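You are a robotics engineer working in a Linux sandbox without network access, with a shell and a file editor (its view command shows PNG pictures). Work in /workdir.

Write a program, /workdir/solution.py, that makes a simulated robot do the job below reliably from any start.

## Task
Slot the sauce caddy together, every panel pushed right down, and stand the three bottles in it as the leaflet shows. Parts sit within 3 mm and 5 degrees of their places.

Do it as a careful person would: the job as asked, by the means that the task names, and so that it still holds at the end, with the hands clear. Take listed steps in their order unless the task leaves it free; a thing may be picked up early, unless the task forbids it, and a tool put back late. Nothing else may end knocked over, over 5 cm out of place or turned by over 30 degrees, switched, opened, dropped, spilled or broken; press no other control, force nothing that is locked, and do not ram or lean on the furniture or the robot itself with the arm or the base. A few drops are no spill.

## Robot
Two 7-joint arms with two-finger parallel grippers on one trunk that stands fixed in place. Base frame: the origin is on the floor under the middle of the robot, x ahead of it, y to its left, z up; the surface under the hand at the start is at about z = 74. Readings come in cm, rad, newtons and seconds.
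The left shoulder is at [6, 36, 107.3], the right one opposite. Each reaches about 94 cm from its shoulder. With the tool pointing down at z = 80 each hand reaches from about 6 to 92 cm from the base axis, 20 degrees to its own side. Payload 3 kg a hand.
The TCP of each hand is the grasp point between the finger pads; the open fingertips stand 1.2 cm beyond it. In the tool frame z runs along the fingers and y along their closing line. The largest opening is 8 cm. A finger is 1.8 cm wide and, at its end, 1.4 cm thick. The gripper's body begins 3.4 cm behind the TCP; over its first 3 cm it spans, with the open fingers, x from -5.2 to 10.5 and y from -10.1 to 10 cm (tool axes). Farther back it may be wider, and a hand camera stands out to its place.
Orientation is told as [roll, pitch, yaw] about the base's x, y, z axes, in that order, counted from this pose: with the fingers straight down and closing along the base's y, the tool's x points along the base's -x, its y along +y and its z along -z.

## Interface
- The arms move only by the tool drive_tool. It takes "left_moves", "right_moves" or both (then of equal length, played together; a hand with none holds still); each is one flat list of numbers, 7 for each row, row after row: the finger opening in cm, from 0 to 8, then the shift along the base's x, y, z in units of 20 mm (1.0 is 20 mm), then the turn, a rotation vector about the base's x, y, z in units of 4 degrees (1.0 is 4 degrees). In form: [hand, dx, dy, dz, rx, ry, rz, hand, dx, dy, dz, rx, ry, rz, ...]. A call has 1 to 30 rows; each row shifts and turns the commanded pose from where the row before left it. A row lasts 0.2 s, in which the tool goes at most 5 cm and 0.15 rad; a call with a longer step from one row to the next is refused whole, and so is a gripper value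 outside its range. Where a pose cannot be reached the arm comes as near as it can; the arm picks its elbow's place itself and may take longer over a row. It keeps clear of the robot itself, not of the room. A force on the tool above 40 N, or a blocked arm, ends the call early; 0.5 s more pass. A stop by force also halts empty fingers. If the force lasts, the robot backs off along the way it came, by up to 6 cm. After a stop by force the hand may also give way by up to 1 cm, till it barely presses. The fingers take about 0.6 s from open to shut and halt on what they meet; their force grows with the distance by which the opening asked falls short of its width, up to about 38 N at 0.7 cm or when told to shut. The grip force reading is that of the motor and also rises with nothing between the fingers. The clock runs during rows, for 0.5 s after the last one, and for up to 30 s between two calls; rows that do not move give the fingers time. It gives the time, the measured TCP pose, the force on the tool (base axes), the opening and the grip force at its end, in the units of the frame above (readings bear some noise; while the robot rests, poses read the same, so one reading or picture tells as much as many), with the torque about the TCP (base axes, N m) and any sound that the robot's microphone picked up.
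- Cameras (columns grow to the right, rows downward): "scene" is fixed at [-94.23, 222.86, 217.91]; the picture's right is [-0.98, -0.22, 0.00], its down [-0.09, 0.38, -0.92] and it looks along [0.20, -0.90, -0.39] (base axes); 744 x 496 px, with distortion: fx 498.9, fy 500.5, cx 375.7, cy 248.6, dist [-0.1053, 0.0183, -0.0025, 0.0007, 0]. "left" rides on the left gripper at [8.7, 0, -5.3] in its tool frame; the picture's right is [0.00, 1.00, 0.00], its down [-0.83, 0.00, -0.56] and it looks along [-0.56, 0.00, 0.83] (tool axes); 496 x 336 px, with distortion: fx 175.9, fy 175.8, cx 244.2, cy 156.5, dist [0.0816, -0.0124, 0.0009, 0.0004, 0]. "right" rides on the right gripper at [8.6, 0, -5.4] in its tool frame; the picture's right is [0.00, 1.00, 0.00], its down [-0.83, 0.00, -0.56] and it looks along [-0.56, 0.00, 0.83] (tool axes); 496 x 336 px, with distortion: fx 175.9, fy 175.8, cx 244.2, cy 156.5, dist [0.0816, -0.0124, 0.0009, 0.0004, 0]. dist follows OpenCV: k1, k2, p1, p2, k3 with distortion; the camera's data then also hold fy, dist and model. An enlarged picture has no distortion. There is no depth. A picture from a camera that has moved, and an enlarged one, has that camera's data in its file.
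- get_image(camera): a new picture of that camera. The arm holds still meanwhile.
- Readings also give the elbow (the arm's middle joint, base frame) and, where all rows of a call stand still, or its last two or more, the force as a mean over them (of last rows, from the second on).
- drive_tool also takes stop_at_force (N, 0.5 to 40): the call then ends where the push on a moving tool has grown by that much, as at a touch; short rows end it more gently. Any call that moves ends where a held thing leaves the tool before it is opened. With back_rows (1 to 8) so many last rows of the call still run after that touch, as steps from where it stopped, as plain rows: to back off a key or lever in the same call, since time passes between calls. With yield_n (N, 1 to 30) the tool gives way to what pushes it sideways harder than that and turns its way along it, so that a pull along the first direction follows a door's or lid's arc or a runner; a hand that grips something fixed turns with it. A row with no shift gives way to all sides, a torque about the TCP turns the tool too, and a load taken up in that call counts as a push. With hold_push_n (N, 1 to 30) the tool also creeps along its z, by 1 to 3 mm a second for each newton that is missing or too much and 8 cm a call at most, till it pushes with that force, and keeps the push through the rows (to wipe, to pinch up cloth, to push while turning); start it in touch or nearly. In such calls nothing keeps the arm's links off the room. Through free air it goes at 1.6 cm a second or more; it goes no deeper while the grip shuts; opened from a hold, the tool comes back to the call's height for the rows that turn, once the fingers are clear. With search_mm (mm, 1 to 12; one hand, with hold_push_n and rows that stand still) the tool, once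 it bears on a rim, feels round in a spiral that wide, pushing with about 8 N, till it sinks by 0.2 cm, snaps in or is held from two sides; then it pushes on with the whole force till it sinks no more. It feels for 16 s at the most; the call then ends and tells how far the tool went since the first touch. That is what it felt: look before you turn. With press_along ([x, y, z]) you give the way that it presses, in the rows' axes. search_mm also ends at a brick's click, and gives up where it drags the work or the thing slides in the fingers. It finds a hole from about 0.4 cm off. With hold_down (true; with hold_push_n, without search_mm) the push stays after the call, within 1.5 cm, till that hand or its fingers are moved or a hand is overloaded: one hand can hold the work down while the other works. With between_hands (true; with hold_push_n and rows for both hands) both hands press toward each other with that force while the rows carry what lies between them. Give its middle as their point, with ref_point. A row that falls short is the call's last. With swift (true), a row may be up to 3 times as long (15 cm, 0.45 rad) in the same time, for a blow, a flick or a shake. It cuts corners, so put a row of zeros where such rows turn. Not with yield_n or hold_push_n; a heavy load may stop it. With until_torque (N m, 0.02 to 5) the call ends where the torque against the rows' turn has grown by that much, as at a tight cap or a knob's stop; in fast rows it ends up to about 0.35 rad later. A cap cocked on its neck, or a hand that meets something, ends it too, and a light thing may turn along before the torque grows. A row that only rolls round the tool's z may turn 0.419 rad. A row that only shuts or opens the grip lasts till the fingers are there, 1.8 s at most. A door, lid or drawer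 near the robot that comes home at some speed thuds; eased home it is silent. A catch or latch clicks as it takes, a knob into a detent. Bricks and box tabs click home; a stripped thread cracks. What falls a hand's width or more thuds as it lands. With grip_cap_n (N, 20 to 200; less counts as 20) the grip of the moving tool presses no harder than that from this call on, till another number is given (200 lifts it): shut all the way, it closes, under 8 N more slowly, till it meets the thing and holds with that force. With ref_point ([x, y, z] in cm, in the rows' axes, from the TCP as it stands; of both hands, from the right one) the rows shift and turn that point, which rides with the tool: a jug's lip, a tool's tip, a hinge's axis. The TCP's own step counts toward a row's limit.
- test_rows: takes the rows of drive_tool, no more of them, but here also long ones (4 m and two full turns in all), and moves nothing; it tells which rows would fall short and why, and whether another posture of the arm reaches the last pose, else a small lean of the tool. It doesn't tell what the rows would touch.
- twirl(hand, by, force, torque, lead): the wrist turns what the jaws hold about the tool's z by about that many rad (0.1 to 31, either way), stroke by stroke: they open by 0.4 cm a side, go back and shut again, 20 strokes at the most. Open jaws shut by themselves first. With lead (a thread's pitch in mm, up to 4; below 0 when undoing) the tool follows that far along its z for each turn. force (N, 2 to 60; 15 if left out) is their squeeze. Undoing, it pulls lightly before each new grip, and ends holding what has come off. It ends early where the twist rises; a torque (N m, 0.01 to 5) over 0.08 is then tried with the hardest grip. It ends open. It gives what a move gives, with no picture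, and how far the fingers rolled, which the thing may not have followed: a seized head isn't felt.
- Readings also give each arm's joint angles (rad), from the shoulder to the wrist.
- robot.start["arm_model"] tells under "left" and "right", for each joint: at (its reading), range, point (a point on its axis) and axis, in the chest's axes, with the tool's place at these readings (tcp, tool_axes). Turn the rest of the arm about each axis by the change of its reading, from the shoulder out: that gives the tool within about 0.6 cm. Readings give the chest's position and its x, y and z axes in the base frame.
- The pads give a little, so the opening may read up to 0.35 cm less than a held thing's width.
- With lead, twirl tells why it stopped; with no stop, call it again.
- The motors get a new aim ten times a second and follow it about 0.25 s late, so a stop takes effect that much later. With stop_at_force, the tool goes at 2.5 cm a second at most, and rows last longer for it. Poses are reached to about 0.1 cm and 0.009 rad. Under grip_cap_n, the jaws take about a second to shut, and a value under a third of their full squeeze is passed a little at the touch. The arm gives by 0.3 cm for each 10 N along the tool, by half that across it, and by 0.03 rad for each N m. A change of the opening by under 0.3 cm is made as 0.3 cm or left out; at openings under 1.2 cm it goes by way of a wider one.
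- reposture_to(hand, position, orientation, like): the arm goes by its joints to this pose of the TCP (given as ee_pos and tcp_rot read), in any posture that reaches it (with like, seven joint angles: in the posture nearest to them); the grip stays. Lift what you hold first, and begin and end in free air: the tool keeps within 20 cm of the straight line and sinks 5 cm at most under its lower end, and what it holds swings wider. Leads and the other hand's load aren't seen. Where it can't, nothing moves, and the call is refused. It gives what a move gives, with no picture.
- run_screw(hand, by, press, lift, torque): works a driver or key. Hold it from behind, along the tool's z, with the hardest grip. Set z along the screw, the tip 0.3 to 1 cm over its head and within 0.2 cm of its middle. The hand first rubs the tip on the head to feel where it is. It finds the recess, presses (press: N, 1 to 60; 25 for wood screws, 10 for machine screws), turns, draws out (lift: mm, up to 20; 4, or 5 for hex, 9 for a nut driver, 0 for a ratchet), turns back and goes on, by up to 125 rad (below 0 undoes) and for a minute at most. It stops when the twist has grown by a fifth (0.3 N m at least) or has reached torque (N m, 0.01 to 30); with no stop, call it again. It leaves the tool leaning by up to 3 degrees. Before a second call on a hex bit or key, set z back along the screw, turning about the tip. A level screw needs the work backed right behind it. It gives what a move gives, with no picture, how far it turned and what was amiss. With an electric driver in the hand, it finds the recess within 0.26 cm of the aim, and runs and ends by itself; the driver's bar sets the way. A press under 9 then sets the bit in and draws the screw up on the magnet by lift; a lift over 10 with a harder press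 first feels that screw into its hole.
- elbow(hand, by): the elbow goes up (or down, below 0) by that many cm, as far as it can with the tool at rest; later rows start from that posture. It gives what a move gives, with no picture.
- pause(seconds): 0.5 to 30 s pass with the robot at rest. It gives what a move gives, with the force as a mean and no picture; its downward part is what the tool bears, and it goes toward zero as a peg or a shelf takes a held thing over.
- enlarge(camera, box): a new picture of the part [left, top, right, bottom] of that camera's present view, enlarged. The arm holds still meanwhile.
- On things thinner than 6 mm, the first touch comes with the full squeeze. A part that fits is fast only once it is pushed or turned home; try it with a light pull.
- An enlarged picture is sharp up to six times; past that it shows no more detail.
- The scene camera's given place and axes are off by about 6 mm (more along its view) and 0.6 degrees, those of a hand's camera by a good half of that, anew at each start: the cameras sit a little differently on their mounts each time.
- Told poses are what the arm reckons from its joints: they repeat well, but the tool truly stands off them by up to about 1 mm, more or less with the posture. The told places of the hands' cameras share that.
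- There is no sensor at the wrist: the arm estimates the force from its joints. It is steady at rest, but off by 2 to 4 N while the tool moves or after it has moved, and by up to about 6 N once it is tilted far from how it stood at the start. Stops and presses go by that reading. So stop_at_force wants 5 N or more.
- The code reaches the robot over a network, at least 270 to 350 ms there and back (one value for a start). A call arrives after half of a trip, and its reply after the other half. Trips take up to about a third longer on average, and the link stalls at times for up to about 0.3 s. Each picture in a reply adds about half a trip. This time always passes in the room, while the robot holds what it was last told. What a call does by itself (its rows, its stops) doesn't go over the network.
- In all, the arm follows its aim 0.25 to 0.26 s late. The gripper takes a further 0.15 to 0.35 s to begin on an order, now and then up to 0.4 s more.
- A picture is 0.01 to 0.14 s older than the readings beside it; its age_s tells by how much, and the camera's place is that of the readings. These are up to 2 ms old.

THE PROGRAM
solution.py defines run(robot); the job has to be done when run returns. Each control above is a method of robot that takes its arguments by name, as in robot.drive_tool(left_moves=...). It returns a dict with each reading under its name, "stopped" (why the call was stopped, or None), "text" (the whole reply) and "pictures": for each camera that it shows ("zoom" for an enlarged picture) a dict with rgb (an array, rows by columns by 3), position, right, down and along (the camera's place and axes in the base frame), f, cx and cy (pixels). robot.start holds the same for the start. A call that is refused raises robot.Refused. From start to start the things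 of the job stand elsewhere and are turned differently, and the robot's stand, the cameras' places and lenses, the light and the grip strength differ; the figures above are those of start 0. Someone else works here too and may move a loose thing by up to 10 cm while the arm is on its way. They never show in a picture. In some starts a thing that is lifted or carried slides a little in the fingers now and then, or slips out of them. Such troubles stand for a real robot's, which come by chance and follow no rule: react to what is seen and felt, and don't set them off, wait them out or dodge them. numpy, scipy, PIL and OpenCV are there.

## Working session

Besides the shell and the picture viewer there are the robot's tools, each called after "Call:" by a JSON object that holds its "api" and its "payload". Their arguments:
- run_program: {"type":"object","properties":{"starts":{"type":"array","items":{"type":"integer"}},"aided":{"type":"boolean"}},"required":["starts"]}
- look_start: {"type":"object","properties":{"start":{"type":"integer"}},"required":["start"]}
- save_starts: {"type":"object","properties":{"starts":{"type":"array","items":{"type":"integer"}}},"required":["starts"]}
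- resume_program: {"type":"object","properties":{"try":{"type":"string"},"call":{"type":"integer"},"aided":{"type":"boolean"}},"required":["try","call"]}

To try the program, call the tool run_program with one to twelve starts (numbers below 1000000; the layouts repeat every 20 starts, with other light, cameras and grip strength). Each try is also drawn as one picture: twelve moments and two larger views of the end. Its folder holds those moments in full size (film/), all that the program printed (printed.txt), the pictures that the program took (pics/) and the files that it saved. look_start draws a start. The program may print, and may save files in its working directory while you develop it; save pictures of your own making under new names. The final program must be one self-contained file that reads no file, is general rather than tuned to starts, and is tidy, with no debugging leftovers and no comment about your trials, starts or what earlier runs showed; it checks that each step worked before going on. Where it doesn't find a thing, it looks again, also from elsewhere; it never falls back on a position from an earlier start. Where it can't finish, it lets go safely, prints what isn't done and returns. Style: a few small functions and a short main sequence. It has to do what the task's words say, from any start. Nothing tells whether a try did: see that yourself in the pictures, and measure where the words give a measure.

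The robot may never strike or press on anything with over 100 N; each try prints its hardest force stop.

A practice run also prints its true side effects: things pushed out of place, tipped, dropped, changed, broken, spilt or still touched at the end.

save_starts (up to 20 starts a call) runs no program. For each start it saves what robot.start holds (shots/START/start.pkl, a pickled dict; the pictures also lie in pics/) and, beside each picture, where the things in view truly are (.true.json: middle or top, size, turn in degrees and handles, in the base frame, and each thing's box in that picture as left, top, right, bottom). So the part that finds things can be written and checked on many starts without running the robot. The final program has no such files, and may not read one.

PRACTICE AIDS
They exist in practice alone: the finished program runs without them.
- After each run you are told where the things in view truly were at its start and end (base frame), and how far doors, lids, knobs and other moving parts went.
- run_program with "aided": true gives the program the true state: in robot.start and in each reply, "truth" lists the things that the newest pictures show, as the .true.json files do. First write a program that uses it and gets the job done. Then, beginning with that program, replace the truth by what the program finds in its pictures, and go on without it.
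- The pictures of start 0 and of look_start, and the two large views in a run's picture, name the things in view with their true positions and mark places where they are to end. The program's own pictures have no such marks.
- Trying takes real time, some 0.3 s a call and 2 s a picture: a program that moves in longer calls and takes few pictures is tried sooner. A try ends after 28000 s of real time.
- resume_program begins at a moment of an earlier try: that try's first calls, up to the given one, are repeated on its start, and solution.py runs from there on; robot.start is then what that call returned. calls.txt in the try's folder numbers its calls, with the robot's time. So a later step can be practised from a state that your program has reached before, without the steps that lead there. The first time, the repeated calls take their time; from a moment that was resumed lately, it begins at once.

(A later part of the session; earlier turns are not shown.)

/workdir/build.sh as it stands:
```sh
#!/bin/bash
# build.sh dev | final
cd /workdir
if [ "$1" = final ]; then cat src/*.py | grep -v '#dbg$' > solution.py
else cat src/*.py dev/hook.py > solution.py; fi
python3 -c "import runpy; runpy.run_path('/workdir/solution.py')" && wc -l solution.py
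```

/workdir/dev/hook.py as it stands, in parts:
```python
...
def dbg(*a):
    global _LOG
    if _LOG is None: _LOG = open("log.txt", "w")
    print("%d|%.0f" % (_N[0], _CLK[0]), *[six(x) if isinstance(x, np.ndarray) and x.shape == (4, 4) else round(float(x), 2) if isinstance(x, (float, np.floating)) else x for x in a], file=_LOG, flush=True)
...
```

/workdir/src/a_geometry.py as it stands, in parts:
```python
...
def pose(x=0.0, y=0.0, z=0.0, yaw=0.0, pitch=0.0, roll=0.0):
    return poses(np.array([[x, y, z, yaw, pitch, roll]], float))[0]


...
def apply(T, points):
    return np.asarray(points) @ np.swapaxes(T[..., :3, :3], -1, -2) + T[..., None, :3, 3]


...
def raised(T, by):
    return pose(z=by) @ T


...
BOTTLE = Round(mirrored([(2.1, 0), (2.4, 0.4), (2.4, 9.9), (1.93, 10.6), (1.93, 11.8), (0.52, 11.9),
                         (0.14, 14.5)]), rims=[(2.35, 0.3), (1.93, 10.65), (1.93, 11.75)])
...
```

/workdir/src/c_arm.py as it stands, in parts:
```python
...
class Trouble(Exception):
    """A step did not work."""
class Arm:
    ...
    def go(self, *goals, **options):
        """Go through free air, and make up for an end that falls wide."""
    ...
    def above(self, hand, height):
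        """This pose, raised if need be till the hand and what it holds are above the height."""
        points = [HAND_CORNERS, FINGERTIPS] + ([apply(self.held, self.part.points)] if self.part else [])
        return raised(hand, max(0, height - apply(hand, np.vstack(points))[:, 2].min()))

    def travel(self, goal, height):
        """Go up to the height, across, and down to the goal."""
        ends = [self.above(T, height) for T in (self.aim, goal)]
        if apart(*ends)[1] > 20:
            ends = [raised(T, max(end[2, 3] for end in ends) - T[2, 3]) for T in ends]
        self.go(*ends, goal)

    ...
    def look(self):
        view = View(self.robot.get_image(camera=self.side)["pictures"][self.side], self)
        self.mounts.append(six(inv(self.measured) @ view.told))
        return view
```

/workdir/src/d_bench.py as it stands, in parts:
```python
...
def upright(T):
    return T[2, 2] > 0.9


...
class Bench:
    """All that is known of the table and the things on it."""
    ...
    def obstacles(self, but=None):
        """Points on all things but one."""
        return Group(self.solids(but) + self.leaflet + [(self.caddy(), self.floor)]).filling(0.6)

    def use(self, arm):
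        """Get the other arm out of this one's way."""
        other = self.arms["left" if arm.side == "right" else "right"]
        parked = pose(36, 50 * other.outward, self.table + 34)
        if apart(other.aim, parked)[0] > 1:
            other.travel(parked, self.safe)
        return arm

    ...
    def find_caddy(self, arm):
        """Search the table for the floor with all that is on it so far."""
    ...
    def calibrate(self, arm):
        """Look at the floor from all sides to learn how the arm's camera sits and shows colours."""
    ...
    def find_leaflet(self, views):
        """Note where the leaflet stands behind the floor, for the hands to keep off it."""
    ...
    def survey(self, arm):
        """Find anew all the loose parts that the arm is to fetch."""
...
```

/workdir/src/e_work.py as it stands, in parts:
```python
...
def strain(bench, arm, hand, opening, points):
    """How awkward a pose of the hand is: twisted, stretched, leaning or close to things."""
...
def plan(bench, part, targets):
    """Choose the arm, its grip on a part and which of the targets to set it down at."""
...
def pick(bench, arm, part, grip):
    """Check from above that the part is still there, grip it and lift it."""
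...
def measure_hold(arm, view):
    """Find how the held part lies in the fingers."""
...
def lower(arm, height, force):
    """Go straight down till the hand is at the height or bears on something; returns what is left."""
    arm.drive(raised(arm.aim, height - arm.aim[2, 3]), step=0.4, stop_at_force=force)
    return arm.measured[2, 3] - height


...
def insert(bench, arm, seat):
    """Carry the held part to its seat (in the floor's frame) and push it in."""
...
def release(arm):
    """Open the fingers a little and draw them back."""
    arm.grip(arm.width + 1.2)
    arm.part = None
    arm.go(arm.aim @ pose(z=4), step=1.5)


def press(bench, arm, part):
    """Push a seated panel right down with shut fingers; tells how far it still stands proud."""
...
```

```bash
cd /workdir; cat src/c_arm.py src/d_bench.py
```

```text
# ---------------------------------------------------------------- the arms

class Trouble(Exception):
    """A step did not work."""


class Arm:
    """One arm: where it was told to go, where it is, what it holds, and its camera."""

    LENGTH = 71.0

    def __init__(self, robot, side):
        self.robot, self.side, self.outward = robot, side, 1 if side == "left" else -1
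        self.shoulder = np.add(robot.start["chest position"], (6, 36 * self.outward, 0))
        self.note(robot.start)
        self.aim, self.opening = self.measured, 8.0
        self.part = self.held = None
        self.camera_error, self.mounts, self.wood = np.eye(4), [], np.array([0.2, -0.28])

    @property
    def mount(self):
        return pose(*np.median(self.mounts, axis=0))

    def note(self, reply):
        self.measured = pose(*reply[self.side + "_ee_pos"], *np.degrees(reply[self.side + "_tcp_rot"])[::-1])
        self.width = reply[self.side + "_grip_width"]

    def stretch(self, hand):
        """How far the wrist has to be from the shoulder for this pose of the hand."""
        x, y, z = apply(inv(hand), [self.shoulder])[0]
        return np.hypot(np.hypot(x, y) - 8.8, z - 20.7)

    def unwound(self, hand):
        """The pose as six numbers, with its yaw in the wrist's range."""
        values, middle = six(hand), -60 * self.outward
        values[3] = (values[3] - middle + 180) % 360 - 180 + middle
        return values

    def rows(self, goals, step, turn):
        """The rows that lead from the present aim through the goals."""
        stops, way = [self.unwound(T) for T in (self.aim, *goals)], [self.unwound(self.aim)]
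        for a, b in zip(stops, stops[1:]):
            count = max(1, norm(b[:3] - a[:3]) / step, np.abs(b[3:] - a[3:]).sum() / turn)
            way += list(np.linspace(a, b, int(np.ceil(count)) + 1)[1:])
        way = poses(np.array(way))
        turns = Rotation.from_matrix(way[1:, :3, :3] @ inv(way[:-1, :3, :3])).as_rotvec(degrees=True)
        return np.c_[np.full(len(turns), self.opening), np.diff(way[:, :3, 3], axis=0) / 2, turns / 4]

    def reaches(self, *goals):
        reply = self.robot.test_rows(**{self.side + "_moves": self.rows(goals, 40, 60).ravel().tolist()})
        return "every row is in reach" in reply

    def drive(self, *goals, step=3.5, **options):
        """Go through the goals, and tell whether nothing stopped the hand."""
        rows = self.rows(goals, step, 8)
        for first in range(0, len(rows), 30):
            reply = self.robot.drive_tool(**{self.side + "_moves": rows[first:first + 30].ravel().tolist()}, **options)
            self.note(reply)
            if reply["stopped"]:
                self.aim = self.measured
                return False
        self.aim = goals[-1]
        return True

    def go(self, *goals, **options):
        """Go through free air, and make up for an end that falls wide."""
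        for _ in range(4):
            if not self.drive(*goals, **options):
                raise Trouble(f"the {self.side} hand was stopped on its way")
            shift, turn = apart(self.measured, goals[-1])
            if shift < 0.2 and turn < 0.7:
                return
            self.aim, goals = self.measured, goals[-1:]
        raise Trouble(f"the {self.side} hand does not get where it should")

    def above(self, hand, height):
        """This pose, raised if need be till the hand and what it holds are above the height."""
        points = [HAND_CORNERS, FINGERTIPS] + ([apply(self.held, self.part.points)] if self.part else [])
        return raised(hand, max(0, height - apply(hand, np.vstack(points))[:, 2].min()))

    def travel(self, goal, height):
        """Go up to the height, across, and down to the goal."""
        ends = [self.above(T, height) for T in (self.aim, goal)]
        if apart(*ends)[1] > 20:
            ends = [raised(T, max(end[2, 3] for end in ends) - T[2, 3]) for T in ends]
        self.go(*ends, goal)

    def grip(self, opening):
        self.opening = opening
        self.drive(*[self.aim] * 4)

    def look(self):
        view = View(self.robot.get_image(camera=self.side)["pictures"][self.side], self)
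        self.mounts.append(six(inv(self.measured) @ view.told))
        return view


# ---------------------------------------------------------------- what stands where

class Part:
    """A part of the kit: what it looks like, how it is held, where it is and where it belongs."""

    def __init__(self, name, shape, tint, side, seat):
        self.name, self.shape, self.tint, self.side, self.seat = name, shape, tint, side, seat
        self.points = shape.filling(0.6)
        self.pose, self.placed = None, False
        self.symmetries = [pose(yaw=turn) for turn in range(0, 360, 15 if shape is BOTTLE else 180)]
        self.width, self.opening = (3.9, 6.2) if shape is BOTTLE else (0.6, 2.6)
        self.short = 1.2 * (shape is RAIL)


def kit():
    """The parts in the leaflet's order, with their seats in the floor's frame."""
    z = FLOOR_THICKNESS / 2
    return [*[Part("divider panel", CROSS, (0, 0.02), "left", pose(x, 0, z, 90)) for x in (3.4, -3.4)],
            *[Part("end panel", CROSS, (0.29, 0.04), "left", pose(x, 0, z, 90)) for x in (10.2, -10.2)],
            Part("handle panel", HANDLE, (0, 0.03), "right", pose(0, 0, z)),
            *[Part("side rail", RAIL, (-0.19, 0.28), "right", pose(0, y, z)) for y in (6.2, -6.2)],
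            Part("ketchup bottle", BOTTLE, (0.67, 0.21), "left", pose(-6.8, -3.1, z)),
            Part("mustard bottle", BOTTLE, (0.07, -0.3), "left", pose(0, -3.1, z)),
            Part("mayonnaise bottle", BOTTLE, (-0.09, 0.18), "left", pose(6.8, -3.1, z))]


# The ways in which each shape may rest: its pose over the table, the heights of its telling
# sections, and the turns to try.
RESTS = {FLOOR: [(pose(z=0.7), [1.39], range(-180, 0, 3))],
         CROSS: [(pose(z=2.0), [7.2], range(-90, 90, 3))],
         RAIL: [(pose(z=0.9), [6.45], range(0, 180, 2))],
         HANDLE: [(pose(z=0.9), [6.45, 14.05], range(0, 180, 2))],
         BOTTLE: [(pose(z=0.5), [4, 7, 10, 12], [0]), (pose(z=2.4, pitch=90), [2.4], range(0, 360, 10))]}
MATCH = 0.5


def upright(T):
    return T[2, 2] > 0.9


def match(views, part, T, solids, reach=1.0):
    """Fit a resting part near T; returns its pose and how well edges and tint bear it out."""
    spread = {BOTTLE: (reach, reach, 0.6, 0 if upright(T) else 8, 0, 0)}.get(part.shape, (reach, reach, 0, 3, 0, 0))
    middle = apply(T, [part.points.mean(0)])[0]
    T, share = fit(views, part.shape, T, spread, solids, pose(*middle))
    seen = tints(views, part.shape, T, solids)
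    return T, share * min(1, likeness(seen, part.tint).mean() / 0.4) if len(seen) else 0


class Bench:
    """All that is known of the table and the things on it."""

    def __init__(self, robot):
        self.arms = {side: Arm(robot, side) for side in ("left", "right")}
        self.parts, self.floor, self.leaflet, self.table = kit(), None, [], 74.0

    @property
    def safe(self):
        """The height from which on nothing stands in the way."""
        return self.table + 17.5

    def caddy(self):
        return Group([(FLOOR, np.eye(4))] + [(p.shape, p.seat) for p in self.parts if p.placed])

    def loose(self, but=None):
        return [p for p in self.parts if p.pose is not None and not p.placed and p is not but]

    def solids(self, but=None):
        return [(p.shape, p.pose) for p in self.loose(but)]

    def obstacles(self, but=None):
        """Points on all things but one."""
        return Group(self.solids(but) + self.leaflet + [(self.caddy(), self.floor)]).filling(0.6)

    def use(self, arm):
        """Get the other arm out of this one's way."""
        other = self.arms["left" if arm.side == "right" else "right"]
        parked = pose(36, 50 * other.outward, self.table + 34)
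        if apart(other.aim, parked)[0] > 1:
            other.travel(parked, self.safe)
        return arm

    def look_from(self, arm, places, around):
        """Pictures from places (dx, dy outward, height, yaw, pitch) around a point of the table."""
        views = []
        for dx, dy, height, yaw, pitch in places:
            hand = pose(around[0] + dx, around[1] + dy * arm.outward, self.table + height, yaw * arm.outward, pitch)
            while arm.stretch(hand) > arm.LENGTH - 3:
                hand = pose(*0.02 * (arm.shoulder - hand[:3, 3])) @ hand
            self.use(arm).travel(arm.above(hand, self.safe), self.safe)
            views.append(arm.look())
        return views

    def find_caddy(self, arm):
        """Search the table for the floor with all that is on it so far."""
        (rest, levels, turns), caddy = RESTS[FLOOR][0], self.caddy()
        levels = levels + [FLOOR_THICKNESS + PANEL_HEIGHT - 0.4] * (len(caddy.solids) > 1)
        for places in ([(0, 14, 32, 0, 5), (4, 0, 32, 0, 5)], [(-5, -8, 30, 0, 0), (12, 4, 34, 0, 10)]):
            views = self.look_from(arm, places, (47, 0))
            found = candidates(views, caddy, raised(rest, self.table), np.add(levels, self.table), (0, 0), turns, (32, -30), (85, 30))
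            T, share = max((fit(views, caddy, T, (0.8, 0.8, 0.6, 3, 0, 0)) for T, _ in found), key=lambda f: f[1])
            dbg("find_caddy", T, share)  #dbg
            if share > MATCH:
                self.floor = T
                return
        raise Trouble("the caddy's floor is not to be seen")

    def calibrate(self, arm):
        """Look at the floor from all sides to learn how the arm's camera sits and shows colours."""
        places = [(-10, -2, 22, 15, -18), (1, 0, 24, -45, 15), (0, 4, 22, -90, 0), (-4, -8, 22, 0, 0), (-4, 10, 22, 0, 0)]
        for _ in range(3):
            self.find_caddy(arm)
            views = self.look_from(arm, places, self.floor[:2, 3])
            self.floor = calibrate(arm, views, self.floor)
            shares = [fit([view], FLOOR, self.floor, [0.01] * 6)[1] for view in views]
            dbg("calibrated", arm.camera_error, self.floor, np.array(shares))  #dbg
            if min(shares) > MATCH:
                arm.wood = arm.wood + np.median(tints(views, FLOOR, self.floor), axis=0)
                self.table = self.floor[2, 3] - FLOOR_THICKNESS / 2
                return views
            arm.camera_error = np.eye(4)
        raise Trouble(f"the {arm.side} camera's views of the floor do not agree")

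    def find_leaflet(self, views):
        """Note where the leaflet stands behind the floor, for the hands to keep off it."""
        x, y = self.floor[:2, 3]
        found = candidates(views, LEAFLET, pose(z=self.table + 0.2, roll=-29), np.add([0.3, 4, 8], self.table),
                           (-0.13, 0.19), range(-120, -60, 2), (x + 5, y - 25), (x + 40, y + 25))
        T, share = max((fit(views, LEAFLET, T, (1.5, 1, 0.1, 2, 0, 1)) for T, _ in found), key=lambda f: f[1])
        dbg("leaflet", T, share)  #dbg
        if share > MATCH:
            self.leaflet = [(LEAFLET, T)]

    def search(self, views, part, low, high):
        """The best place for a part in the views that no other part takes up, or None."""
        found = []
        for rest, levels, turns in RESTS[part.shape]:
            for T, _ in candidates(views, part.shape, raised(rest, self.table), np.add(levels, self.table), part.tint, turns, low, high, 5):
                T, share = match(views, part, T, self.solids())
                free = np.mean(distance(self.solids() + [(self.caddy(), self.floor)], apply(T, part.points)) < 0.5) < 0.15
                found.append((share * free, T))
        share, T = max(found, key=lambda f: f[0])
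        dbg("search", part.name, T, np.sort([f[0] for f in found])[::-1][:4])  #dbg
        return T if share > MATCH else None

    def survey(self, arm):
        """Find anew all the loose parts that the arm is to fetch."""
        wanted = [p for p in self.parts if p.side == arm.side and not p.placed]
        for part in wanted:
            part.pose = None
        x, y = self.floor[:2, 3]
        low, high = (x - 30, min(y - 15 * arm.outward, y + 65 * arm.outward)), (x + 30, max(y - 15 * arm.outward, y + 65 * arm.outward))
        for places in ([(-12, 22, 30, 0, 0), (-10, 36, 30, 0, 0), (2, 32, 32, 0, 5)],
                       [(6, 45, 32, 0, 10), (6, 18, 32, 0, 10), (-14, 30, 28, 0, 10)],
                       [(-14, 0, 30, 0, 5), (0, 10, 32, 0, 10), (-14, 48, 30, 0, 5)]):
            views = self.look_from(arm, places, (x, y))
            for part in wanted:
                if part.pose is None:
                    part.pose = self.search(views, part, low, high)
            if all(part.pose is not None for part in wanted):
                return
```

```bash
cd /workdir; cat src/e_work.py; cat dev/hook.py
```

```text
# ---------------------------------------------------------------- choosing a grip

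def grips(part):
    """Poses of the hand in the part's frame, each with how much it is disliked."""
    if part.shape is BOTTLE and not upright(part.pose):
        return [(pose(z=CAP_GRIP - 0.15, pitch=lean), 0) for lean in (-45, -55, -35, 60)]
    offsets, height, leans = {BOTTLE: ([0], CAP_GRIP, [0, -15, -30]),
                              CROSS: ([0, -2, 2, -3.1, 3.1, -4.4, 4.4], 4.3, [0, -12, 12]),
                              HANDLE: ([-2.6], 12.2, [0, -15]),
                              RAIL: ([-8.3], 4.7, [-15])}[part.shape]
    return [(pose(x, 0, height, pitch=lean), abs(x) / 6) for x in offsets for lean in leans]


def clearance(bench, hand, opening, points):
    """How far the hand stays from the points and the table on its way down to this pose.

    The fingers, which have to come close, count for more than their distance.
    """
    points = points[norm(points - hand[:3, 3], axis=1) < 20]
    points = np.vstack([points - (0, 0, drop) for drop in (0, 3, 6)] + [[(0, 0, 0)]])
    body = distance([(shape, hand) for shape in (*PALM, CAMERA)], points).min()
    return min(body, distance(fingers(hand, opening), points).min() + 1, apply(hand, HAND_CORNERS)[:, 2].min() - bench.table)


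def strain(bench, arm, hand, opening, points):
    """How awkward a pose of the hand is: twisted, stretched, leaning or close to things."""
    x, y, _, yaw, pitch, roll = arm.unwound(hand)
    twist = yaw - np.degrees(np.arctan2(y - arm.shoulder[1], x - arm.shoulder[0])) + 25 * arm.outward
    stretch = max(arm.stretch(hand), arm.stretch(raised(hand, 17)))
    if abs(roll) > 8 or abs(twist) > 160 or stretch > arm.LENGTH:
        return np.inf
    room = clearance(bench, hand, opening, points)
    if room < 0.4:
        return np.inf
    return (twist / 100) ** 2 + (pitch / 25) ** 2 + (max(0, stretch - 60) / 8) ** 2 + 4 * max(0, 2 - room) ** 2


def plan(bench, part, targets):
    """Choose the arm, its grip on a part and which of the targets to set it down at."""
    points, options = bench.obstacles(part), []
    sources = [part.pose @ S for S in part.symmetries]
    for arm, (grip, dislike) in itertools.product(bench.arms.values(), grips(part)):
        picks = [(strain(bench, arm, T @ grip, part.opening, points), T) for T in sources]
        drops = [(strain(bench, arm, raised(T @ grip, part.short), part.width + 1.2, points), T) for T in targets]
        picks, drops = (sorted(ends, key=lambda end: end[0])[:3] for ends in (picks, drops))
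        options += [(a + b + dislike + (arm.side != part.side), arm, grip, source, target)
                    for a, source in picks for b, target in drops if a + b < np.inf]
    for cost, arm, grip, source, target in sorted(options, key=lambda option: option[0])[:15]:
        if bench.use(arm).reaches(*[raised(T @ grip, by) for T in (source, target) for by in (17, 0, 17)]):
            part.pose = source
            dbg("plan", part.name, arm.side, cost, "grip", grip, "pick", source @ grip, "place", target @ grip)  #dbg
            return arm, grip, target
    raise Trouble(f"no grip on the {part.name} leaves the hand room")


# ---------------------------------------------------------------- the steps

def pick(bench, arm, part, grip):
    """Check from above that the part is still there, grip it and lift it."""
    arm.opening, views = part.opening, []
    arm.travel(arm.above(raised(part.pose @ grip, 10), bench.safe), bench.safe)
    for height in (4.2, 0):
        views.append(arm.look())
        T, share = match(views, part, part.pose, bench.solids(part))
        dbg("  pick view", T, share, "true", true(part, T))  #dbg
        if share < MATCH:
            raise Trouble(f"the {part.name} is no longer where it was")
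        part.pose = T
        if height:
            arm.go(raised(T @ grip, height))
    if not arm.drive(raised(part.pose @ grip, 3), part.pose @ grip, step=1, stop_at_force=8):
        raise Trouble(f"the hand met something on its way to the {part.name}")
    arm.grip(0)
    if abs(arm.width - part.width) > 0.35:
        raise Trouble(f"the fingers did not close on the {part.name}")
    arm.part, arm.held, part.pose = part, inv(grip), None
    measure_hold(arm, arm.look())
    arm.go(raised(arm.aim, 3), step=1.5)


def measure_hold(arm, view):
    """Find how the held part lies in the fingers."""
    part = arm.part
    if abs(arm.width - part.width) > 0.35:
        raise Trouble(f"the {part.name} slipped out of the fingers")
    T, share = fit([view], part.shape, view.hand @ arm.held, (0.8, 0.1, 0.8, 0.5, 8, 0.05), frame=view.hand, swell=0.05)
    arm.held = inv(view.hand) @ T
    dbg("  held", arm.held, share, "true", true(part, T))  #dbg


def inspect(bench, arm):
    """Measure, in one picture, how the part lies in the fingers and where the caddy stands."""
    view = arm.look()
    measure_hold(arm, view)
    floor, share = fit([view], bench.caddy(), bench.floor, (0.8, 0.8, 0.05, 3, 0, 0), bench.solids() + [(arm.part.shape, view.hand @ arm.held)])
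    dbg("  floor", floor, share)  #dbg
    if share < MATCH:
        raise Trouble("the caddy is no longer where it was")
    bench.floor = floor


def lower(arm, height, force):
    """Go straight down till the hand is at the height or bears on something; returns what is left."""
    arm.drive(raised(arm.aim, height - arm.aim[2, 3]), step=0.4, stop_at_force=force)
    return arm.measured[2, 3] - height


def sweep(arm, reach):
    """Press the part on lightly and move it from side to side, for it to drop into its slots."""
    pressed = raised(arm.aim, -0.3)
    arm.drive(*[pressed @ pose(y=side * reach) for side in (0, 1, -1, 0)], step=0.07)


def insert(bench, arm, seat):
    """Carry the held part to its seat (in the floor's frame) and push it in."""
    part = arm.part
    entry = TAB if part.shape is CROSS else PANEL_HEIGHT
    arm.travel(arm.above(bench.floor @ seat @ inv(arm.held), bench.safe), bench.safe)
    inspect(bench, arm)
    for _ in range(5):
        arm.go(raised(bench.floor @ seat @ inv(arm.held), entry + 1.5))
        inspect(bench, arm)
        hand = bench.floor @ seat @ inv(arm.held)
        arm.go(raised(hand, entry + 0.5))
        dbg("  aim", hand, "off", inv(bench.floor @ seat) @ arm.measured @ arm.held)  #dbg
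        height = hand[2, 3] + (part.short or -0.5)
        left = lower(arm, height, 7)
        for reach in (0.2, 0.4):
            if left > 0.9:
                sweep(arm, reach)
                left = lower(arm, height, 9)
        dbg("  left", left)  #dbg
        if left < 0.9:
            return
    raise Trouble(f"the {part.name} does not go in")


def release(arm):
    """Open the fingers a little and draw them back."""
    arm.grip(arm.width + 1.2)
    arm.part = None
    arm.go(arm.aim @ pose(z=4), step=1.5)


def press(bench, arm, part):
    """Push a seated panel right down with shut fingers; tells how far it still stands proud."""
    xs, top = {CROSS: ([3.1, -3.1], PANEL_HEIGHT), HANDLE: ([0], 13.2), RAIL: ([10.2, -10.2], PANEL_HEIGHT)}[part.shape]
    points, proud = bench.obstacles(), []
    arm.grip(0)
    for x in xs:
        hands = [bench.floor @ part.seat @ pose(x, 0, top + 1.2, yaw) for yaw in (0, 90, 180, 270)]
        cost, hand = min(((strain(bench, arm, raised(T, 0.3), 0, points) + apart(T, arm.aim)[1] / 60, T) for T in hands), key=lambda c: c[0])
        if cost == np.inf:
            continue
        near = part.shape is CROSS and apart(hand, arm.aim)[1] < 15
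        arm.travel(raised(hand, 2), hand[2, 3] if near else bench.safe)
        proud.append(lower(arm, hand[2, 3] - 1.2, 15) - 1.2)
        arm.go(raised(hand, 2))
    dbg("  proud", np.array(proud))  #dbg


def stand_up(bench, part):
    """Stand a lying bottle up where its middle lay."""
    x, y, z = apply(part.pose, [(0, 0, 6)])[0]
    arm, grip, target = plan(bench, part, [pose(x, y, z - 2.4) @ S for S in part.symmetries])
    pick(bench, arm, part, grip)
    arm.travel(arm.above(target @ grip, bench.safe), bench.safe)
    measure_hold(arm, arm.look())
    arm.go(raised(target @ inv(arm.held), 2))
    lower(arm, arm.aim[2, 3] - 3, 6)
    part.pose = arm.measured @ arm.held
    release(arm)


def place(bench, part):
    if part.pose is None:
        raise Trouble(f"the {part.name} is not to be seen")
    if part.shape is BOTTLE and not upright(part.pose):
        stand_up(bench, part)
    turns = [pose(yaw=turn) for turn in (0, 180, 90, 270)] if part.shape is BOTTLE else part.symmetries
    arm, grip, target = plan(bench, part, [bench.floor @ part.seat @ S for S in turns])
    seat = inv(bench.floor) @ target
    pick(bench, arm, part, grip)
    insert(bench, arm, seat)
    release(arm)
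    part.placed = True
    if part.shape is not BOTTLE:
        press(bench, arm, part)


def run(robot):
    bench = Bench(robot)
    for side in ("right", "left"):
        views = bench.calibrate(bench.arms[side])
        if not bench.leaflet:
            bench.find_leaflet(views)
        bench.survey(bench.arms[side])
    for part in bench.parts:
        dbg("=====", part.name)  #dbg
        for attempt in range(3):
            try:
                place(bench, part)
                break
            except Trouble as trouble:
                print(trouble)
                dbg("TROUBLE", trouble)  #dbg
                for arm in bench.arms.values():
                    if arm.part:
                        arm.look()
                        return
                arm = bench.arms[part.side]
                bench.find_caddy(arm)
                bench.survey(arm)
        else:
            break
    for arm in bench.arms.values():
        bench.use(arm)


# ======================= development harness (not part of the final program)
import pickle as _pk, time as _tm, traceback as _tb
np.set_printoptions(precision=2, suppress=True, linewidth=220)
_LOG = None; _PICS = []; _TRUE = {}; _CLK = [0]; _N = [0]
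def dbg(*a):
    global _LOG
    if _LOG is None: _LOG = open("log.txt", "w")
    print("%d|%.0f" % (_N[0], _CLK[0]), *[six(x) if isinstance(x, np.ndarray) and x.shape == (4, 4) else round(float(x), 2) if isinstance(x, (float, np.floating)) else x for x in a], file=_LOG, flush=True)
def _things(r):
    t = r.get("truth")
    return [] if not t else t["things"] if isinstance(t, dict) else t
def true(part, T):
    """offset of the true centre from the estimate, and the true tilt"""
    if not _PICS: return None
    c = apply(T, [(0, 0, {CROSS: 2.25, RAIL: 2.8, HANDLE: 6.6, BOTTLE: 7.25}[part.shape])])[0]
    L = [t for t in _PICS[-1]["truth"] if t["name"] == part.name]
    if not L: return None
    t = min(L, key=lambda t: norm(c - t["centre"]))
    return "%s t%s" % (np.array(t["centre"]) - c, t["tilt"])
class _Rec:
    def __init__(s, robot):
        s._r = robot; s.start = robot.start; s.Refused = robot.Refused; s.st = {}
        s._note(robot.start)
    def _note(s, r):
        s.st.update({k: v for k, v in r.items() if k not in ("pictures", "text", "arm_model", "truth")})
        _CLK[0] = s.st.get("clock", 0)
    def __getattr__(s, name):
        f = getattr(s._r, name)
        def call(**kw):
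            r = f(**kw); _N[0] += 1
            if name == "test_rows":
                if "every row is in reach" not in r: dbg("  test_rows:", r["text"][:230].replace("\n", " "))
                return r
            s._note(r)
            if name == "get_image":
                p = dict(r["pictures"][kw["camera"]]); p.update(hand=kw["camera"], st=dict(s.st), truth=_things(r), tag="c%d" % _N[0])
                _PICS.append(p); dbg("  pic", len(_PICS) - 1, kw["camera"])
            else:
                for h in ("left", "right"):
                    if h + "_moves" in kw or kw.get("hand") == h:
                        extra = {k: v for k, v in kw.items() if not k.endswith("_moves")}
                        dbg("  ", name[:5], h[0], len(kw.get(h + "_moves", [])) // 7, extra or "", np.array(r[h + "_ee_pos"]), np.degrees(r[h + "_tcp_rot"])[::-1], "F", r[h + "_wrist_force"], "w", r[h + "_grip_width"], r[h + "_gripper_force"], ("STOP " + str(r["stopped"])[:90]) if r["stopped"] else "", [(k, v) for k, v in r.items() if "sound" in k or "heard" in k] or "")
            return r
        return call
_run = run
def run(robot):
    t = _tm.time(); c = _tm.process_time()
    try:
        _run(_Rec(robot))
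    except Exception:
        dbg(_tb.format_exc()); print(_tb.format_exc()[-600:])
    finally:
        _pk.dump(_PICS, open("log.pkl", "wb"))
        dbg("real %.0f s cpu %.0f s" % (_tm.time() - t, _tm.process_time() - c))
```

```bash
cd /workdir; cp -r src /workdir/dev/src_v1; python3 - <<'E'
import re
s=open('src/e_work.py').read()
i=s.index('def stand_up(')
s=s[:i]+'''def set_down(bench, arm, target):
    """Put the held part down at a pose on the table."""
    part = arm.part
    arm.travel(arm.above(target @ inv(arm.held), bench.safe), bench.safe)
    measure_hold(arm, arm.look())
    arm.go(raised(target @ inv(arm.held), 4))
    lower(arm, arm.aim[2, 3] - 5, 6)
    part.pose = arm.measured @ arm.held
    release(arm)


def stand_up(bench, part):
    """Stand a lying bottle up where its middle lay."""
    x, y, z = apply(part.pose, [(0, 0, 6)])[0]
    arm, grip, target = plan(bench, part, [pose(x, y, z - 2.4) @ S for S in part.symmetries])
    pick(bench, arm, part, grip)
    set_down(bench, arm, target)


def seats(part):
    """The ways round in which a part may go to its place, in the floor's frame."""
    return [part.seat @ pose(yaw=turn) for turn in range(0, 360, 90 if part.shape is BOTTLE else 180)]


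def fetch(bench, part):
    """Take a part so that it can go to its place; returns the arm that holds it."""
    if part.pose is None:
        raise Trouble(f"the {part.name} is not to be seen")
    if part.shape is BOTTLE and not upright(part.pose):
        stand_up(bench, part)
    arm, grip, _ = plan(bench, part, [bench.floor @ seat for seat in seats(part)])
    pick(bench, arm, part, grip)
    return arm


def place(bench, part):
    arm = bench.use(bench.holder(part) or fetch(bench, part))
    points = bench.obstacles()
    cost, seat = min(((strain(bench, arm, raised(bench.floor @ seat @ inv(arm.held), part.short), part.width + 1.2, points), seat)
                      for seat in seats(part)), key=lambda option: option[0])
    dbg("  seat", cost, seat)  #dbg
    if cost == np.inf:
        set_down(bench, arm, arm.origin)
        raise Trouble(f"the {part.name} has to be gripped otherwise")
    insert(bench, arm, seat)
    release(arm)
    part.placed = True
    if part.shape is not BOTTLE:
        press(bench, arm, part)


def recover(bench, part):
    """After a mishap, get the hands clear and find everything anew."""
    for arm in bench.arms.values():
        if arm.part:
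            arm.grip(0)
        if arm.part and not arm.holds():
            arm.part = None
        if not arm.part and 0.3 < arm.width < arm.opening + 10 and arm.opening == 0:
            release(arm)
        arm.go(arm.above(arm.aim, bench.safe), step=1.5)
    arm = min(bench.arms.values(), key=lambda arm: (arm.part is not None, arm.side != part.side))
    bench.find_caddy(arm)
    if not bench.holder(part):
        bench.survey(arm)


def run(robot):
    bench = Bench(robot)
    for side in ("right", "left"):
        views = bench.calibrate(bench.arms[side])
        if not bench.leaflet:
            bench.find_leaflet(views)
        bench.survey(bench.arms[side])
    for part in bench.parts:
        dbg("=====", part.name)  #dbg
        for attempt in range(4):
            try:
                place(bench, part)
                break
            except Trouble as trouble:
                print(trouble)
                dbg("TROUBLE", trouble)  #dbg
                recover(bench, part)
        else:
            break
    for arm in bench.arms.values():
        bench.use(arm)
'''
s=s.replace('''    arm.part, arm.held, part.pose = part, inv(grip), None
''','''    arm.part, arm.held, arm.origin, part.pose = part, inv(grip), part.pose, None
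''')
s=s.replace('''    if abs(arm.width - part.width) > 0.35:
        raise Trouble(f"the {part.name} slipped''','''    if not arm.holds():
        raise Trouble(f"the {part.name} slipped''')
s=s.replace('''    if room < 0.4:''','''    if room < 0.4:''')
open('src/e_work.py','w').write(s)
s=open('src/c_arm.py').read()
s=s.replace("self.part = self.held = None","self.part = self.held = self.origin = None")
s=s.replace('''    def stretch(self, hand):''','''    def holds(self):
        return abs(self.width - self.part.width) < 0.35

    def stretch(self, hand):''')
open('src/c_arm.py','w').write(s)
s=open('src/d_bench.py').read()
s=s.replace('''    def loose(self, but=None):''','''    def holder(self, part):
        return next((arm for arm in self.arms.values() if arm.part is part), None)

    def loose(self, but=None):''')
open('src/d_bench.py','w').write(s)
E
./build.sh dev; cat dev/digest.py; nproc; free -g; df -h /workdir | tail -1; du -sh runs
```

```text
995 solution.py
import sys,re,glob
for pat in sys.argv[1:]:
  for f in sorted(glob.glob('/workdir/runs/'+pat+'*/log.txt')):
    print('#####',f.split('/')[-2]); line=''
    for l in open(f):
        l=re.sub(r'\s+',' ',l.strip()).replace('[ ','[').replace(' ]',']').replace('-0. ','0 ').replace('0. ','0 ')
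        tag,_,r=l.partition(' ')
        if r.startswith(('drive','pic ','pick view','find_caddy','leaflet','floor ','aim','calibrated','test_rows')):
            if r.startswith('drive') and 'STOP' in r and 'stop_at_force' not in r: line+=' !!'+r[:200]
            if r.startswith('test_rows'): line+='T'
            continue
        if r.startswith('search'):
            m=re.findall(r'\[([^\]]*)\]',r); q=[float(x) for x in m[-1].split()]
            if q[0]<.62: line+=' <%s %.2f>'%(r.split()[1],q[0])
        elif r.startswith('====='): print(line); line=tag+' '+r[6:10]
        elif r.startswith('plan'): m=re.search(r'(left|right) (\S+) grip \[(\S+) \S+ \S+ \S+ (\S+)',r); line+=' %s c%s x%s l%s'%(m[1][0],m[2],m[3],m[4])
        elif r.startswith('held'): m=re.search(r'\[(\S+) \S+ (\S+) \S+ (\S+) \S+\] (\S+)',r); line+=' h(%s %s %s|%s)'%m.groups()
        elif r.startswith('left'): line+=' L'+r[5:]
        else: line+=' '+(tag+' ' if 'TROUBLE' in r or not r else '')+r[:160]
    print(line)
2
               total        used        free      shared  buff/cache   available
Mem:               3           0           3           0           0           3
Swap:              0           0           0
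/dev/vda        252G  1.9G   80G   3% /
462M	runs
```

Call:
{"api": "run_program", "payload": {"starts": [6,1,2,4,7,8,9,10], "aided": true}}

```text
start 6: the program ran to its end; ended at 488 s after 188 calls; force stops 0; side effects: none; picture: runs/017_start6/film.png
truly, at the start (base frame, cm): caddy floor middle [69.6, -5.3, 74.7], turned -178.0 degrees; end panel middle [57.4, 33.3, 78.2], turned -97.0 degrees; divider panel middle [56.3, 24.1, 78.2], turned -97.0 degrees; divider panel middle [55.8, 19.6, 78.2], turned -97.0 degrees; end panel middle [56.8, 28.7, 78.2], turned -97.0 degrees; side rail middle [57.1, -29.4, 77.7], turned -101.0 degrees; side rail middle [63.0, -30.6, 77.7], turned -101.0 degrees; handle panel middle [70.9, -32.1, 81.5], turned -101.0 degrees; ketchup bottle middle [70.7, 15.1, 82.1], turned 54.0 degrees; mustard bottle middle [72.9, 34.7, 82.1], turned 89.0 degrees; mayonnaise bottle middle [74.0, 24.4, 82.1], turned -97.0 degrees; caddy divider board middle [63.0, 25.7, 75.4], turned -97.0 degrees; caddy rail board middle [66.9, -31.3, 75.2], turned -101.0 degrees; sauce caddy leaflet middle [95.2, -13.8, 87.3], turned -93.0 degrees
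truly, at the end (base frame, cm): caddy floor middle [69.7, -5.2, 74.7], turned -178.0 degrees; end panel middle [57.4, 33.3, 78.2], turned -97.0 degrees; divider panel middle [66.3, -5.3, 77.6], turned -178.0 degrees; divider panel middle [73.1, -5.0, 77.6], turned -178.0 degrees; end panel middle [59.5, -5.5, 77.6], turned -178.0 degrees; side rail middle [57.1, -29.4, 77.7], turned -101.0 degrees; side rail middle [63.0, -30.6, 77.7], turned -101.0 degrees; handle panel middle [70.9, -32.1, 81.5], turned -101.0 degrees; ketchup bottle middle [70.7, 15.1, 82.1], turned 54.0 degrees; mustard bottle middle [72.9, 34.7, 82.1], turned 89.0 degrees; mayonnaise bottle middle [74.0, 24.4, 82.1], turned -97.0 degrees
the left hand was stopped on its way
no grip on the end panel leaves the hand room
no grip on the end panel leaves the hand room
no grip on the end panel leaves the hand room
no grip on the end panel leaves the hand room

start 1: the program ran to its end; ended at 626 s after 295 calls; force stops 0; side effects: none; picture: runs/017_start1/film.png
truly, at the start (base frame, cm): caddy floor middle [57.8, -9.7, 74.7], turned -92.0 degrees; end panel middle [46.5, 26.4, 78.2], turned -94.0 degrees; divider panel middle [45.8, 17.2, 78.2], turned -94.0 degrees; divider panel middle [45.5, 12.7, 78.2], turned -94.0 degrees; end panel middle [46.2, 21.8, 78.2], turned -94.0 degrees; side rail middle [48.3, -40.6, 77.7], turned -85.0 degrees; side rail middle [54.3, -40.1, 77.7], turned -85.0 degrees; handle panel middle [62.3, -39.4, 81.5], turned -85.0 degrees; ketchup bottle middle [61.8, 8.2, 82.1], turned 97.0 degrees; mustard bottle middle [59.7, 25.9, 82.1], turned -82.0 degrees; mayonnaise bottle middle [63.5, 18.3, 82.1], turned -94.0 degrees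; caddy rail board middle [58.3, -39.8, 75.2], turned -85.0 degrees; caddy divider board middle [52.5, 19.1, 75.4], turned -94.0 degrees; sauce caddy leaflet middle [88.5, -4.9, 87.3], turned -101.0 degrees
truly, at the end (base frame, cm): caddy floor middle [58.0, -9.9, 74.7], turned -93.0 degrees; end panel middle [57.5, -20.1, 77.6], turned -92.0 degrees; divider panel middle [58.1, -6.5, 77.6], turned -92.0 degrees; divider panel middle [57.8, -13.3, 77.6], turned -92.0 degrees; end panel middle [58.4, 0.3, 77.6], turned -92.0 degrees; side rail middle [64.1, -10.1, 78.2], turned -92.0 degrees; side rail middle [51.7, -9.6, 78.2], turned -93.0 degrees; handle panel middle [57.9, -9.9, 82.0], turned -93.0 degrees; ketchup bottle middle [55.3, -2.9, 82.6], turned 139.0 degrees; mustard bottle middle [55.0, -9.7, 82.6], turned -58.0 degrees; mayonnaise bottle middle [54.4, -16.5, 82.6], turned -141.0 degrees; caddy rail board middle [58.2, -39.8, 75.2], turned -85.0 degrees
the left hand was stopped on its way

start 2: the program ran to its end; ended at 477 s after 175 calls; force stops 0; side effects: none; picture: runs/017_start2/film.png
truly, at the start (base frame, cm): caddy floor middle [59.9, 9.0, 74.7], turned -2.0 degrees; end panel middle [46.6, 41.0, 78.2], turned -89.0 degrees; divider panel middle [46.8, 31.8, 78.2], turned -89.0 degrees; divider panel middle [47.0, 27.2, 78.2], turned -89.0 degrees; end panel middle [46.7, 36.4, 78.2], turned -89.0 degrees; side rail middle [47.5, -26.3, 77.7], turned -94.0 degrees; side rail middle [53.4, -26.7, 77.7], turned -94.0 degrees; handle panel middle [61.4, -27.3, 81.5], turned -94.0 degrees; ketchup bottle middle [63.9, 24.1, 82.1], turned -99.0 degrees; mustard bottle middle [52.5, 56.3, 76.4], turned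 -176.0 degrees; mayonnaise bottle middle [64.3, 34.6, 82.1], turned -89.0 degrees; caddy divider board middle [53.3, 34.3, 75.4], turned -89.0 degrees; caddy rail board middle [57.4, -27.0, 75.2], turned -94.0 degrees
truly, at the end (base frame, cm): caddy floor middle [59.9, 9.0, 74.7], turned -2.0 degrees; end panel middle [46.6, 41.2, 78.2], turned -89.0 degrees; divider panel middle [63.3, 8.9, 77.6], turned 178.0 degrees; divider panel middle [59.6, 9.0, 75.7], turned -32.0 degrees; end panel middle [46.7, 36.6, 78.2], turned -89.0 degrees; side rail middle [47.5, -26.3, 77.7], turned -94.0 degrees; side rail middle [53.4, -26.7, 77.7], turned -94.0 degrees; handle panel middle [61.4, -27.3, 81.5], turned -94.0 degrees; ketchup bottle middle [63.9, 24.1, 82.1], turned -100.0 degrees; mustard bottle middle [52.5, 56.3, 76.4], turned -176.0 degrees; mayonnaise bottle middle [64.3, 34.6, 82.1], turned -89.0 degrees; caddy divider board middle [53.3, 34.4, 75.4], turned -89.0 degrees; dehumidifier fan middle [68.0, -74.0, 91.0], turned to -0.0 degrees (shut 0.0, open 360.0)
truly, parts that move: dehumidifier fan turns from 0 (shut) to 360 (open) degrees: -0 at the start, -0 to -0 on the way, -0 at the end
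the left hand was stopped on its way
the divider panel is not to be seen
the divider panel is no longer where it was
the divider panel is not to be seen

start 4: the program ran to its end; ended at 542 s after 273 calls; force stops 1, the hardest at 40 N; side effects: none; picture: runs/017_start4/film.png
truly, at the start (base frame, cm): caddy floor middle [54.2, -6.5, 74.7], turned -91.0 degrees; end panel middle [44.9, 30.8, 78.2], turned -96.0 degrees; divider panel middle [43.9, 21.6, 78.2], turned -96.0 degrees; divider panel middle [43.5, 17.1, 78.2], turned -96.0 degrees; end panel middle [44.4, 26.2, 78.2], turned -96.0 degrees; side rail middle [42.0, -36.5, 77.7], turned -96.0 degrees; side rail middle [48.0, -37.1, 77.7], turned -96.0 degrees; handle panel middle [55.9, -37.9, 81.5], turned -96.0 degrees; ketchup bottle middle [64.2, 14.1, 82.1], turned 85.0 degrees; mustard bottle middle [65.9, 31.3, 82.1], turned 158.0 degrees; mayonnaise bottle middle [65.2, 21.7, 82.1], turned 27.0 degrees; sauce caddy leaflet middle [84.2, -12.2, 87.3], turned -93.0 degrees; caddy divider board middle [50.7, 23.2, 75.4], turned -96.0 degrees; caddy rail board middle [52.0, -37.5, 75.2], turned -96.0 degrees
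truly, at the end (base frame, cm): caddy floor middle [54.4, -6.3, 74.7], turned -90.0 degrees; end panel middle [54.4, 3.9, 77.6], turned -90.0 degrees; divider panel middle [54.3, -9.7, 77.6], turned -90.0 degrees; divider panel middle [54.4, -2.9, 77.6], turned -90.0 degrees; end panel middle [54.3, -16.5, 77.6], turned -90.0 degrees; side rail middle [60.6, -6.3, 78.2], turned -90.0 degrees; side rail middle [48.1, -6.3, 78.2], turned -90.0 degrees; handle panel middle [54.3, -6.3, 82.0], turned -90.0 degrees; ketchup bottle middle [50.8, 0.7, 82.6], turned 131.0 degrees; mustard bottle middle [51.4, -6.2, 82.6], turned -168.0 degrees; mayonnaise bottle middle [51.2, -13.4, 82.6], turned -11.0 degrees; caddy rail board middle [52.0, -37.5, 75.2], turned -96.0 degrees

start 7: the program ran to its end; ended at 545 s after 268 calls; force stops 0; side effects: none; picture: runs/017_start7/film.png
truly, at the start (base frame, cm): caddy floor middle [64.4, -1.3, 74.7], turned -116.0 degrees; end panel middle [50.7, 35.3, 78.2], turned -86.0 degrees; divider panel middle [51.4, 26.1, 78.2], turned -86.0 degrees; divider panel middle [51.7, 21.5, 78.2], turned -86.0 degrees; end panel middle [51.0, 30.7, 78.2], turned -86.0 degrees; side rail middle [51.2, -31.9, 77.7], turned -85.0 degrees; side rail middle [57.2, -31.4, 77.7], turned -85.0 degrees; handle panel middle [65.1, -30.7, 81.5], turned -85.0 degrees; ketchup bottle middle [65.8, 19.1, 82.1], turned -76.0 degrees; mustard bottle middle [67.4, 41.0, 82.1], turned -22.0 degrees; mayonnaise bottle middle [68.7, 29.6, 82.1], turned -86.0 degrees; caddy rail board middle [61.2, -31.0, 75.2], turned -85.0 degrees; caddy divider board middle [57.7, 28.8, 75.4], turned -86.0 degrees; sauce caddy leaflet middle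 [93.0, -7.3, 87.3], turned -85.0 degrees
truly, at the end (base frame, cm): caddy floor middle [64.5, -1.4, 74.7], turned -116.0 degrees; end panel middle [60.0, -10.5, 77.6], turned -116.0 degrees; divider panel middle [66.0, 1.7, 77.6], turned -116.0 degrees; divider panel middle [63.0, -4.4, 77.6], turned -116.0 degrees; end panel middle [69.0, 7.8, 77.6], turned -116.0 degrees; side rail middle [59.0, 1.4, 78.2], turned -116.0 degrees; side rail middle [70.1, -4.2, 78.2], turned -116.0 degrees; handle panel middle [64.5, -1.4, 82.0], turned -116.0 degrees; ketchup bottle middle [64.9, 6.0, 82.6], turned -57.0 degrees; mustard bottle middle [61.8, -0.1, 82.6], turned -34.0 degrees; mayonnaise bottle middle [58.5, -6.0, 82.6], turned -172.0 degrees; caddy divider board middle [57.7, 29.0, 75.4], turned -86.0 degrees

start 8: the program ran to its end; ended at 533 s after 201 calls; force stops 0; side effects: none; picture: runs/017_start8/film.png
truly, at the start (base frame, cm): caddy floor middle [57.8, 2.8, 74.7], turned -82.0 degrees; end panel middle [47.8, 41.0, 78.2], turned -88.0 degrees; divider panel middle [48.0, 31.8, 78.2], turned -88.0 degrees; divider panel middle [48.1, 27.2, 78.2], turned -88.0 degrees; end panel middle [47.9, 36.4, 78.2], turned -88.0 degrees; side rail middle [49.1, -26.0, 77.7], turned -93.0 degrees; side rail middle [55.1, -26.3, 77.7], turned -93.0 degrees; handle panel middle [63.1, -26.7, 81.5], turned -93.0 degrees; ketchup bottle middle [65.6, 27.1, 82.1], turned -88.0 degrees; mustard bottle middle [68.0, 45.3, 82.1], turned -93.0 degrees; mayonnaise bottle middle [65.4, 34.6, 82.1], turned -88.0 degrees; caddy divider board middle [54.4, 34.3, 75.4], turned -88.0 degrees; caddy rail board middle [59.1, -26.5, 75.2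], turned -93.0 degrees; sauce caddy leaflet middle [88.1, 3.1, 87.3], turned -101.0 degrees
truly, at the end (base frame, cm): caddy floor middle [57.8, 2.7, 74.7], turned -82.0 degrees; end panel middle [47.8, 41.1, 78.2], turned -89.0 degrees; divider panel middle [74.3, 5.6, 74.3], turned -178.0 degrees; divider panel middle [58.3, -0.6, 77.6], turned -82.0 degrees; end panel middle [47.9, 36.5, 78.2], turned -89.0 degrees; side rail middle [49.1, -26.0, 77.7], turned -93.0 degrees; side rail middle [55.1, -26.3, 77.7], turned -93.0 degrees; handle panel middle [63.1, -26.7, 81.5], turned -93.0 degrees; ketchup bottle middle [65.6, 27.1, 82.1], turned -89.0 degrees; mustard bottle middle [68.1, 45.3, 82.1], turned -93.0 degrees; mayonnaise bottle middle [65.4, 34.6, 82.1], turned -89.0 degrees; caddy divider board middle [54.4, 34.4, 75.4], turned -89.0 degrees; dehumidifier fan middle [68.0, -74.0, 91.0], turned to -0.0 degrees (shut 0.0, open 360.0)
truly, parts that move: dehumidifier fan turns from 0 (shut) to 360 (open) degrees: -0 at the start, -0 to -0 on the way, -0 at the end
the left hand was stopped on its way
the divider panel is not to be seen
the divider panel is not to be seen
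the divider panel is not to be seen
the divider panel is not to be seen

start 9: the program ran to its end; ended at 555 s after 268 calls; force stops 0; side effects: none; picture: runs/017_start9/film.png
truly, at the start (base frame, cm): caddy floor middle [58.0, 6.0, 74.7], turned -90.0 degrees; end panel middle [49.3, 40.0, 78.2], turned -91.0 degrees; divider panel middle [49.1, 30.8, 78.2], turned -91.0 degrees; divider panel middle [49.0, 26.2, 78.2], turned -91.0 degrees; end panel middle [49.2, 35.4, 78.2], turned -91.0 degrees; side rail middle [48.6, -20.5, 77.7], turned -91.0 degrees; side rail middle [54.6, -20.6, 77.7], turned -91.0 degrees; handle panel middle [62.6, -20.7, 81.5], turned -91.0 degrees; ketchup bottle middle [65.2, 22.3, 82.1], turned 8.0 degrees; mustard bottle middle [61.9, 43.1, 82.1], turned -156.0 degrees; mayonnaise bottle middle [66.7, 32.7, 82.1], turned -91.0 degrees; caddy rail board middle [58.6, -20.6, 75.2], turned -91.0 degrees; caddy divider board middle [55.7, 32.9, 75.4], turned -91.0 degrees; sauce caddy leaflet middle [86.1, 5.3, 87.3], turned -90.0 degrees
truly, at the end (base frame, cm): caddy floor middle [58.1, 5.9, 74.7], turned -90.0 degrees; end panel middle [58.0, -4.3, 77.6], turned -90.0 degrees; divider panel middle [58.1, 2.5, 77.6], turned -90.0 degrees; divider panel middle [58.1, 9.3, 77.6], turned -90.0 degrees; end panel middle [58.2, 16.1, 77.6], turned -90.0 degrees; side rail middle [64.3, 5.9, 78.2], turned -90.0 degrees; side rail middle [51.9, 5.9, 78.2], turned -90.0 degrees; handle panel middle [58.1, 5.9, 82.0], turned -90.0 degrees; ketchup bottle middle [54.6, 12.8, 82.6], turned 53.0 degrees; mustard bottle middle [55.1, 6.0, 82.6], turned -143.0 degrees; mayonnaise bottle middle [55.0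, -1.0, 82.6], turned -63.0 degrees; caddy divider board middle [55.7, 33.3, 75.4], turned -92.0 degrees; dehumidifier fan middle [68.0, -74.0, 91.0], turned to -0.0 degrees (shut 0.0, open 360.0)
truly, parts that move: dehumidifier fan turns from 0 (shut) to 360 (open) degrees: -0 at the start, -0 to -0 on the way, -0 at the end

start 10: the program ran to its end; ended at 527 s after 268 calls; force stops 0; side effects: none; picture: runs/017_start10/film.png
truly, at the start (base frame, cm): caddy floor middle [63.4, 6.5, 74.7], turned -92.0 degrees; end panel middle [51.0, 40.3, 78.2], turned -90.0 degrees; divider panel middle [51.0, 31.1, 78.2], turned -90.0 degrees; divider panel middle [51.1, 26.5, 78.2], turned -90.0 degrees; end panel middle [51.0, 35.7, 78.2], turned -90.0 degrees; side rail middle [52.4, -23.3, 77.7], turned -85.0 degrees; side rail middle [58.3, -22.7, 77.7], turned -85.0 degrees; handle panel middle [66.3, -21.9, 81.5], turned -85.0 degrees; ketchup bottle middle [64.2, 23.9, 82.1], turned 35.0 degrees; mustard bottle middle [64.0, 44.7, 82.1], turned 42.0 degrees; mayonnaise bottle middle [68.5, 33.5, 82.1], turned -90.0 degrees; caddy rail board middle [62.3, -22.3, 75.2], turned -85.0 degrees; caddy divider board middle [57.5, 33.4, 75.4], turned -90.0 degrees
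truly, at the end (base frame, cm): caddy floor middle [63.5, 6.5, 74.7], turned -92.0 degrees; end panel middle [63.2, -3.7, 77.6], turned -91.0 degrees; divider panel middle [63.4, 3.1, 77.6], turned -91.0 degrees; divider panel middle [63.6, 9.9, 77.6], turned -91.0 degrees; end panel middle [63.8, 16.7, 77.6], turned -91.0 degrees; side rail middle [69.7, 6.4, 78.2], turned -92.0 degrees; side rail middle [57.3, 6.7, 78.2], turned -92.0 degrees; handle panel middle [63.5, 6.5, 82.0], turned -92.0 degrees; ketchup bottle middle [60.9, 13.5, 82.6], turned 79.0 degrees; mustard bottle middle [60.7, 6.6, 82.6], turned 56.0 degrees; mayonnaise bottle middle [60.3, 0.1, 82.6], turned -151.0 degrees; caddy divider board middle [57.5, 33.4, 75.4], turned -90.0 degrees
```

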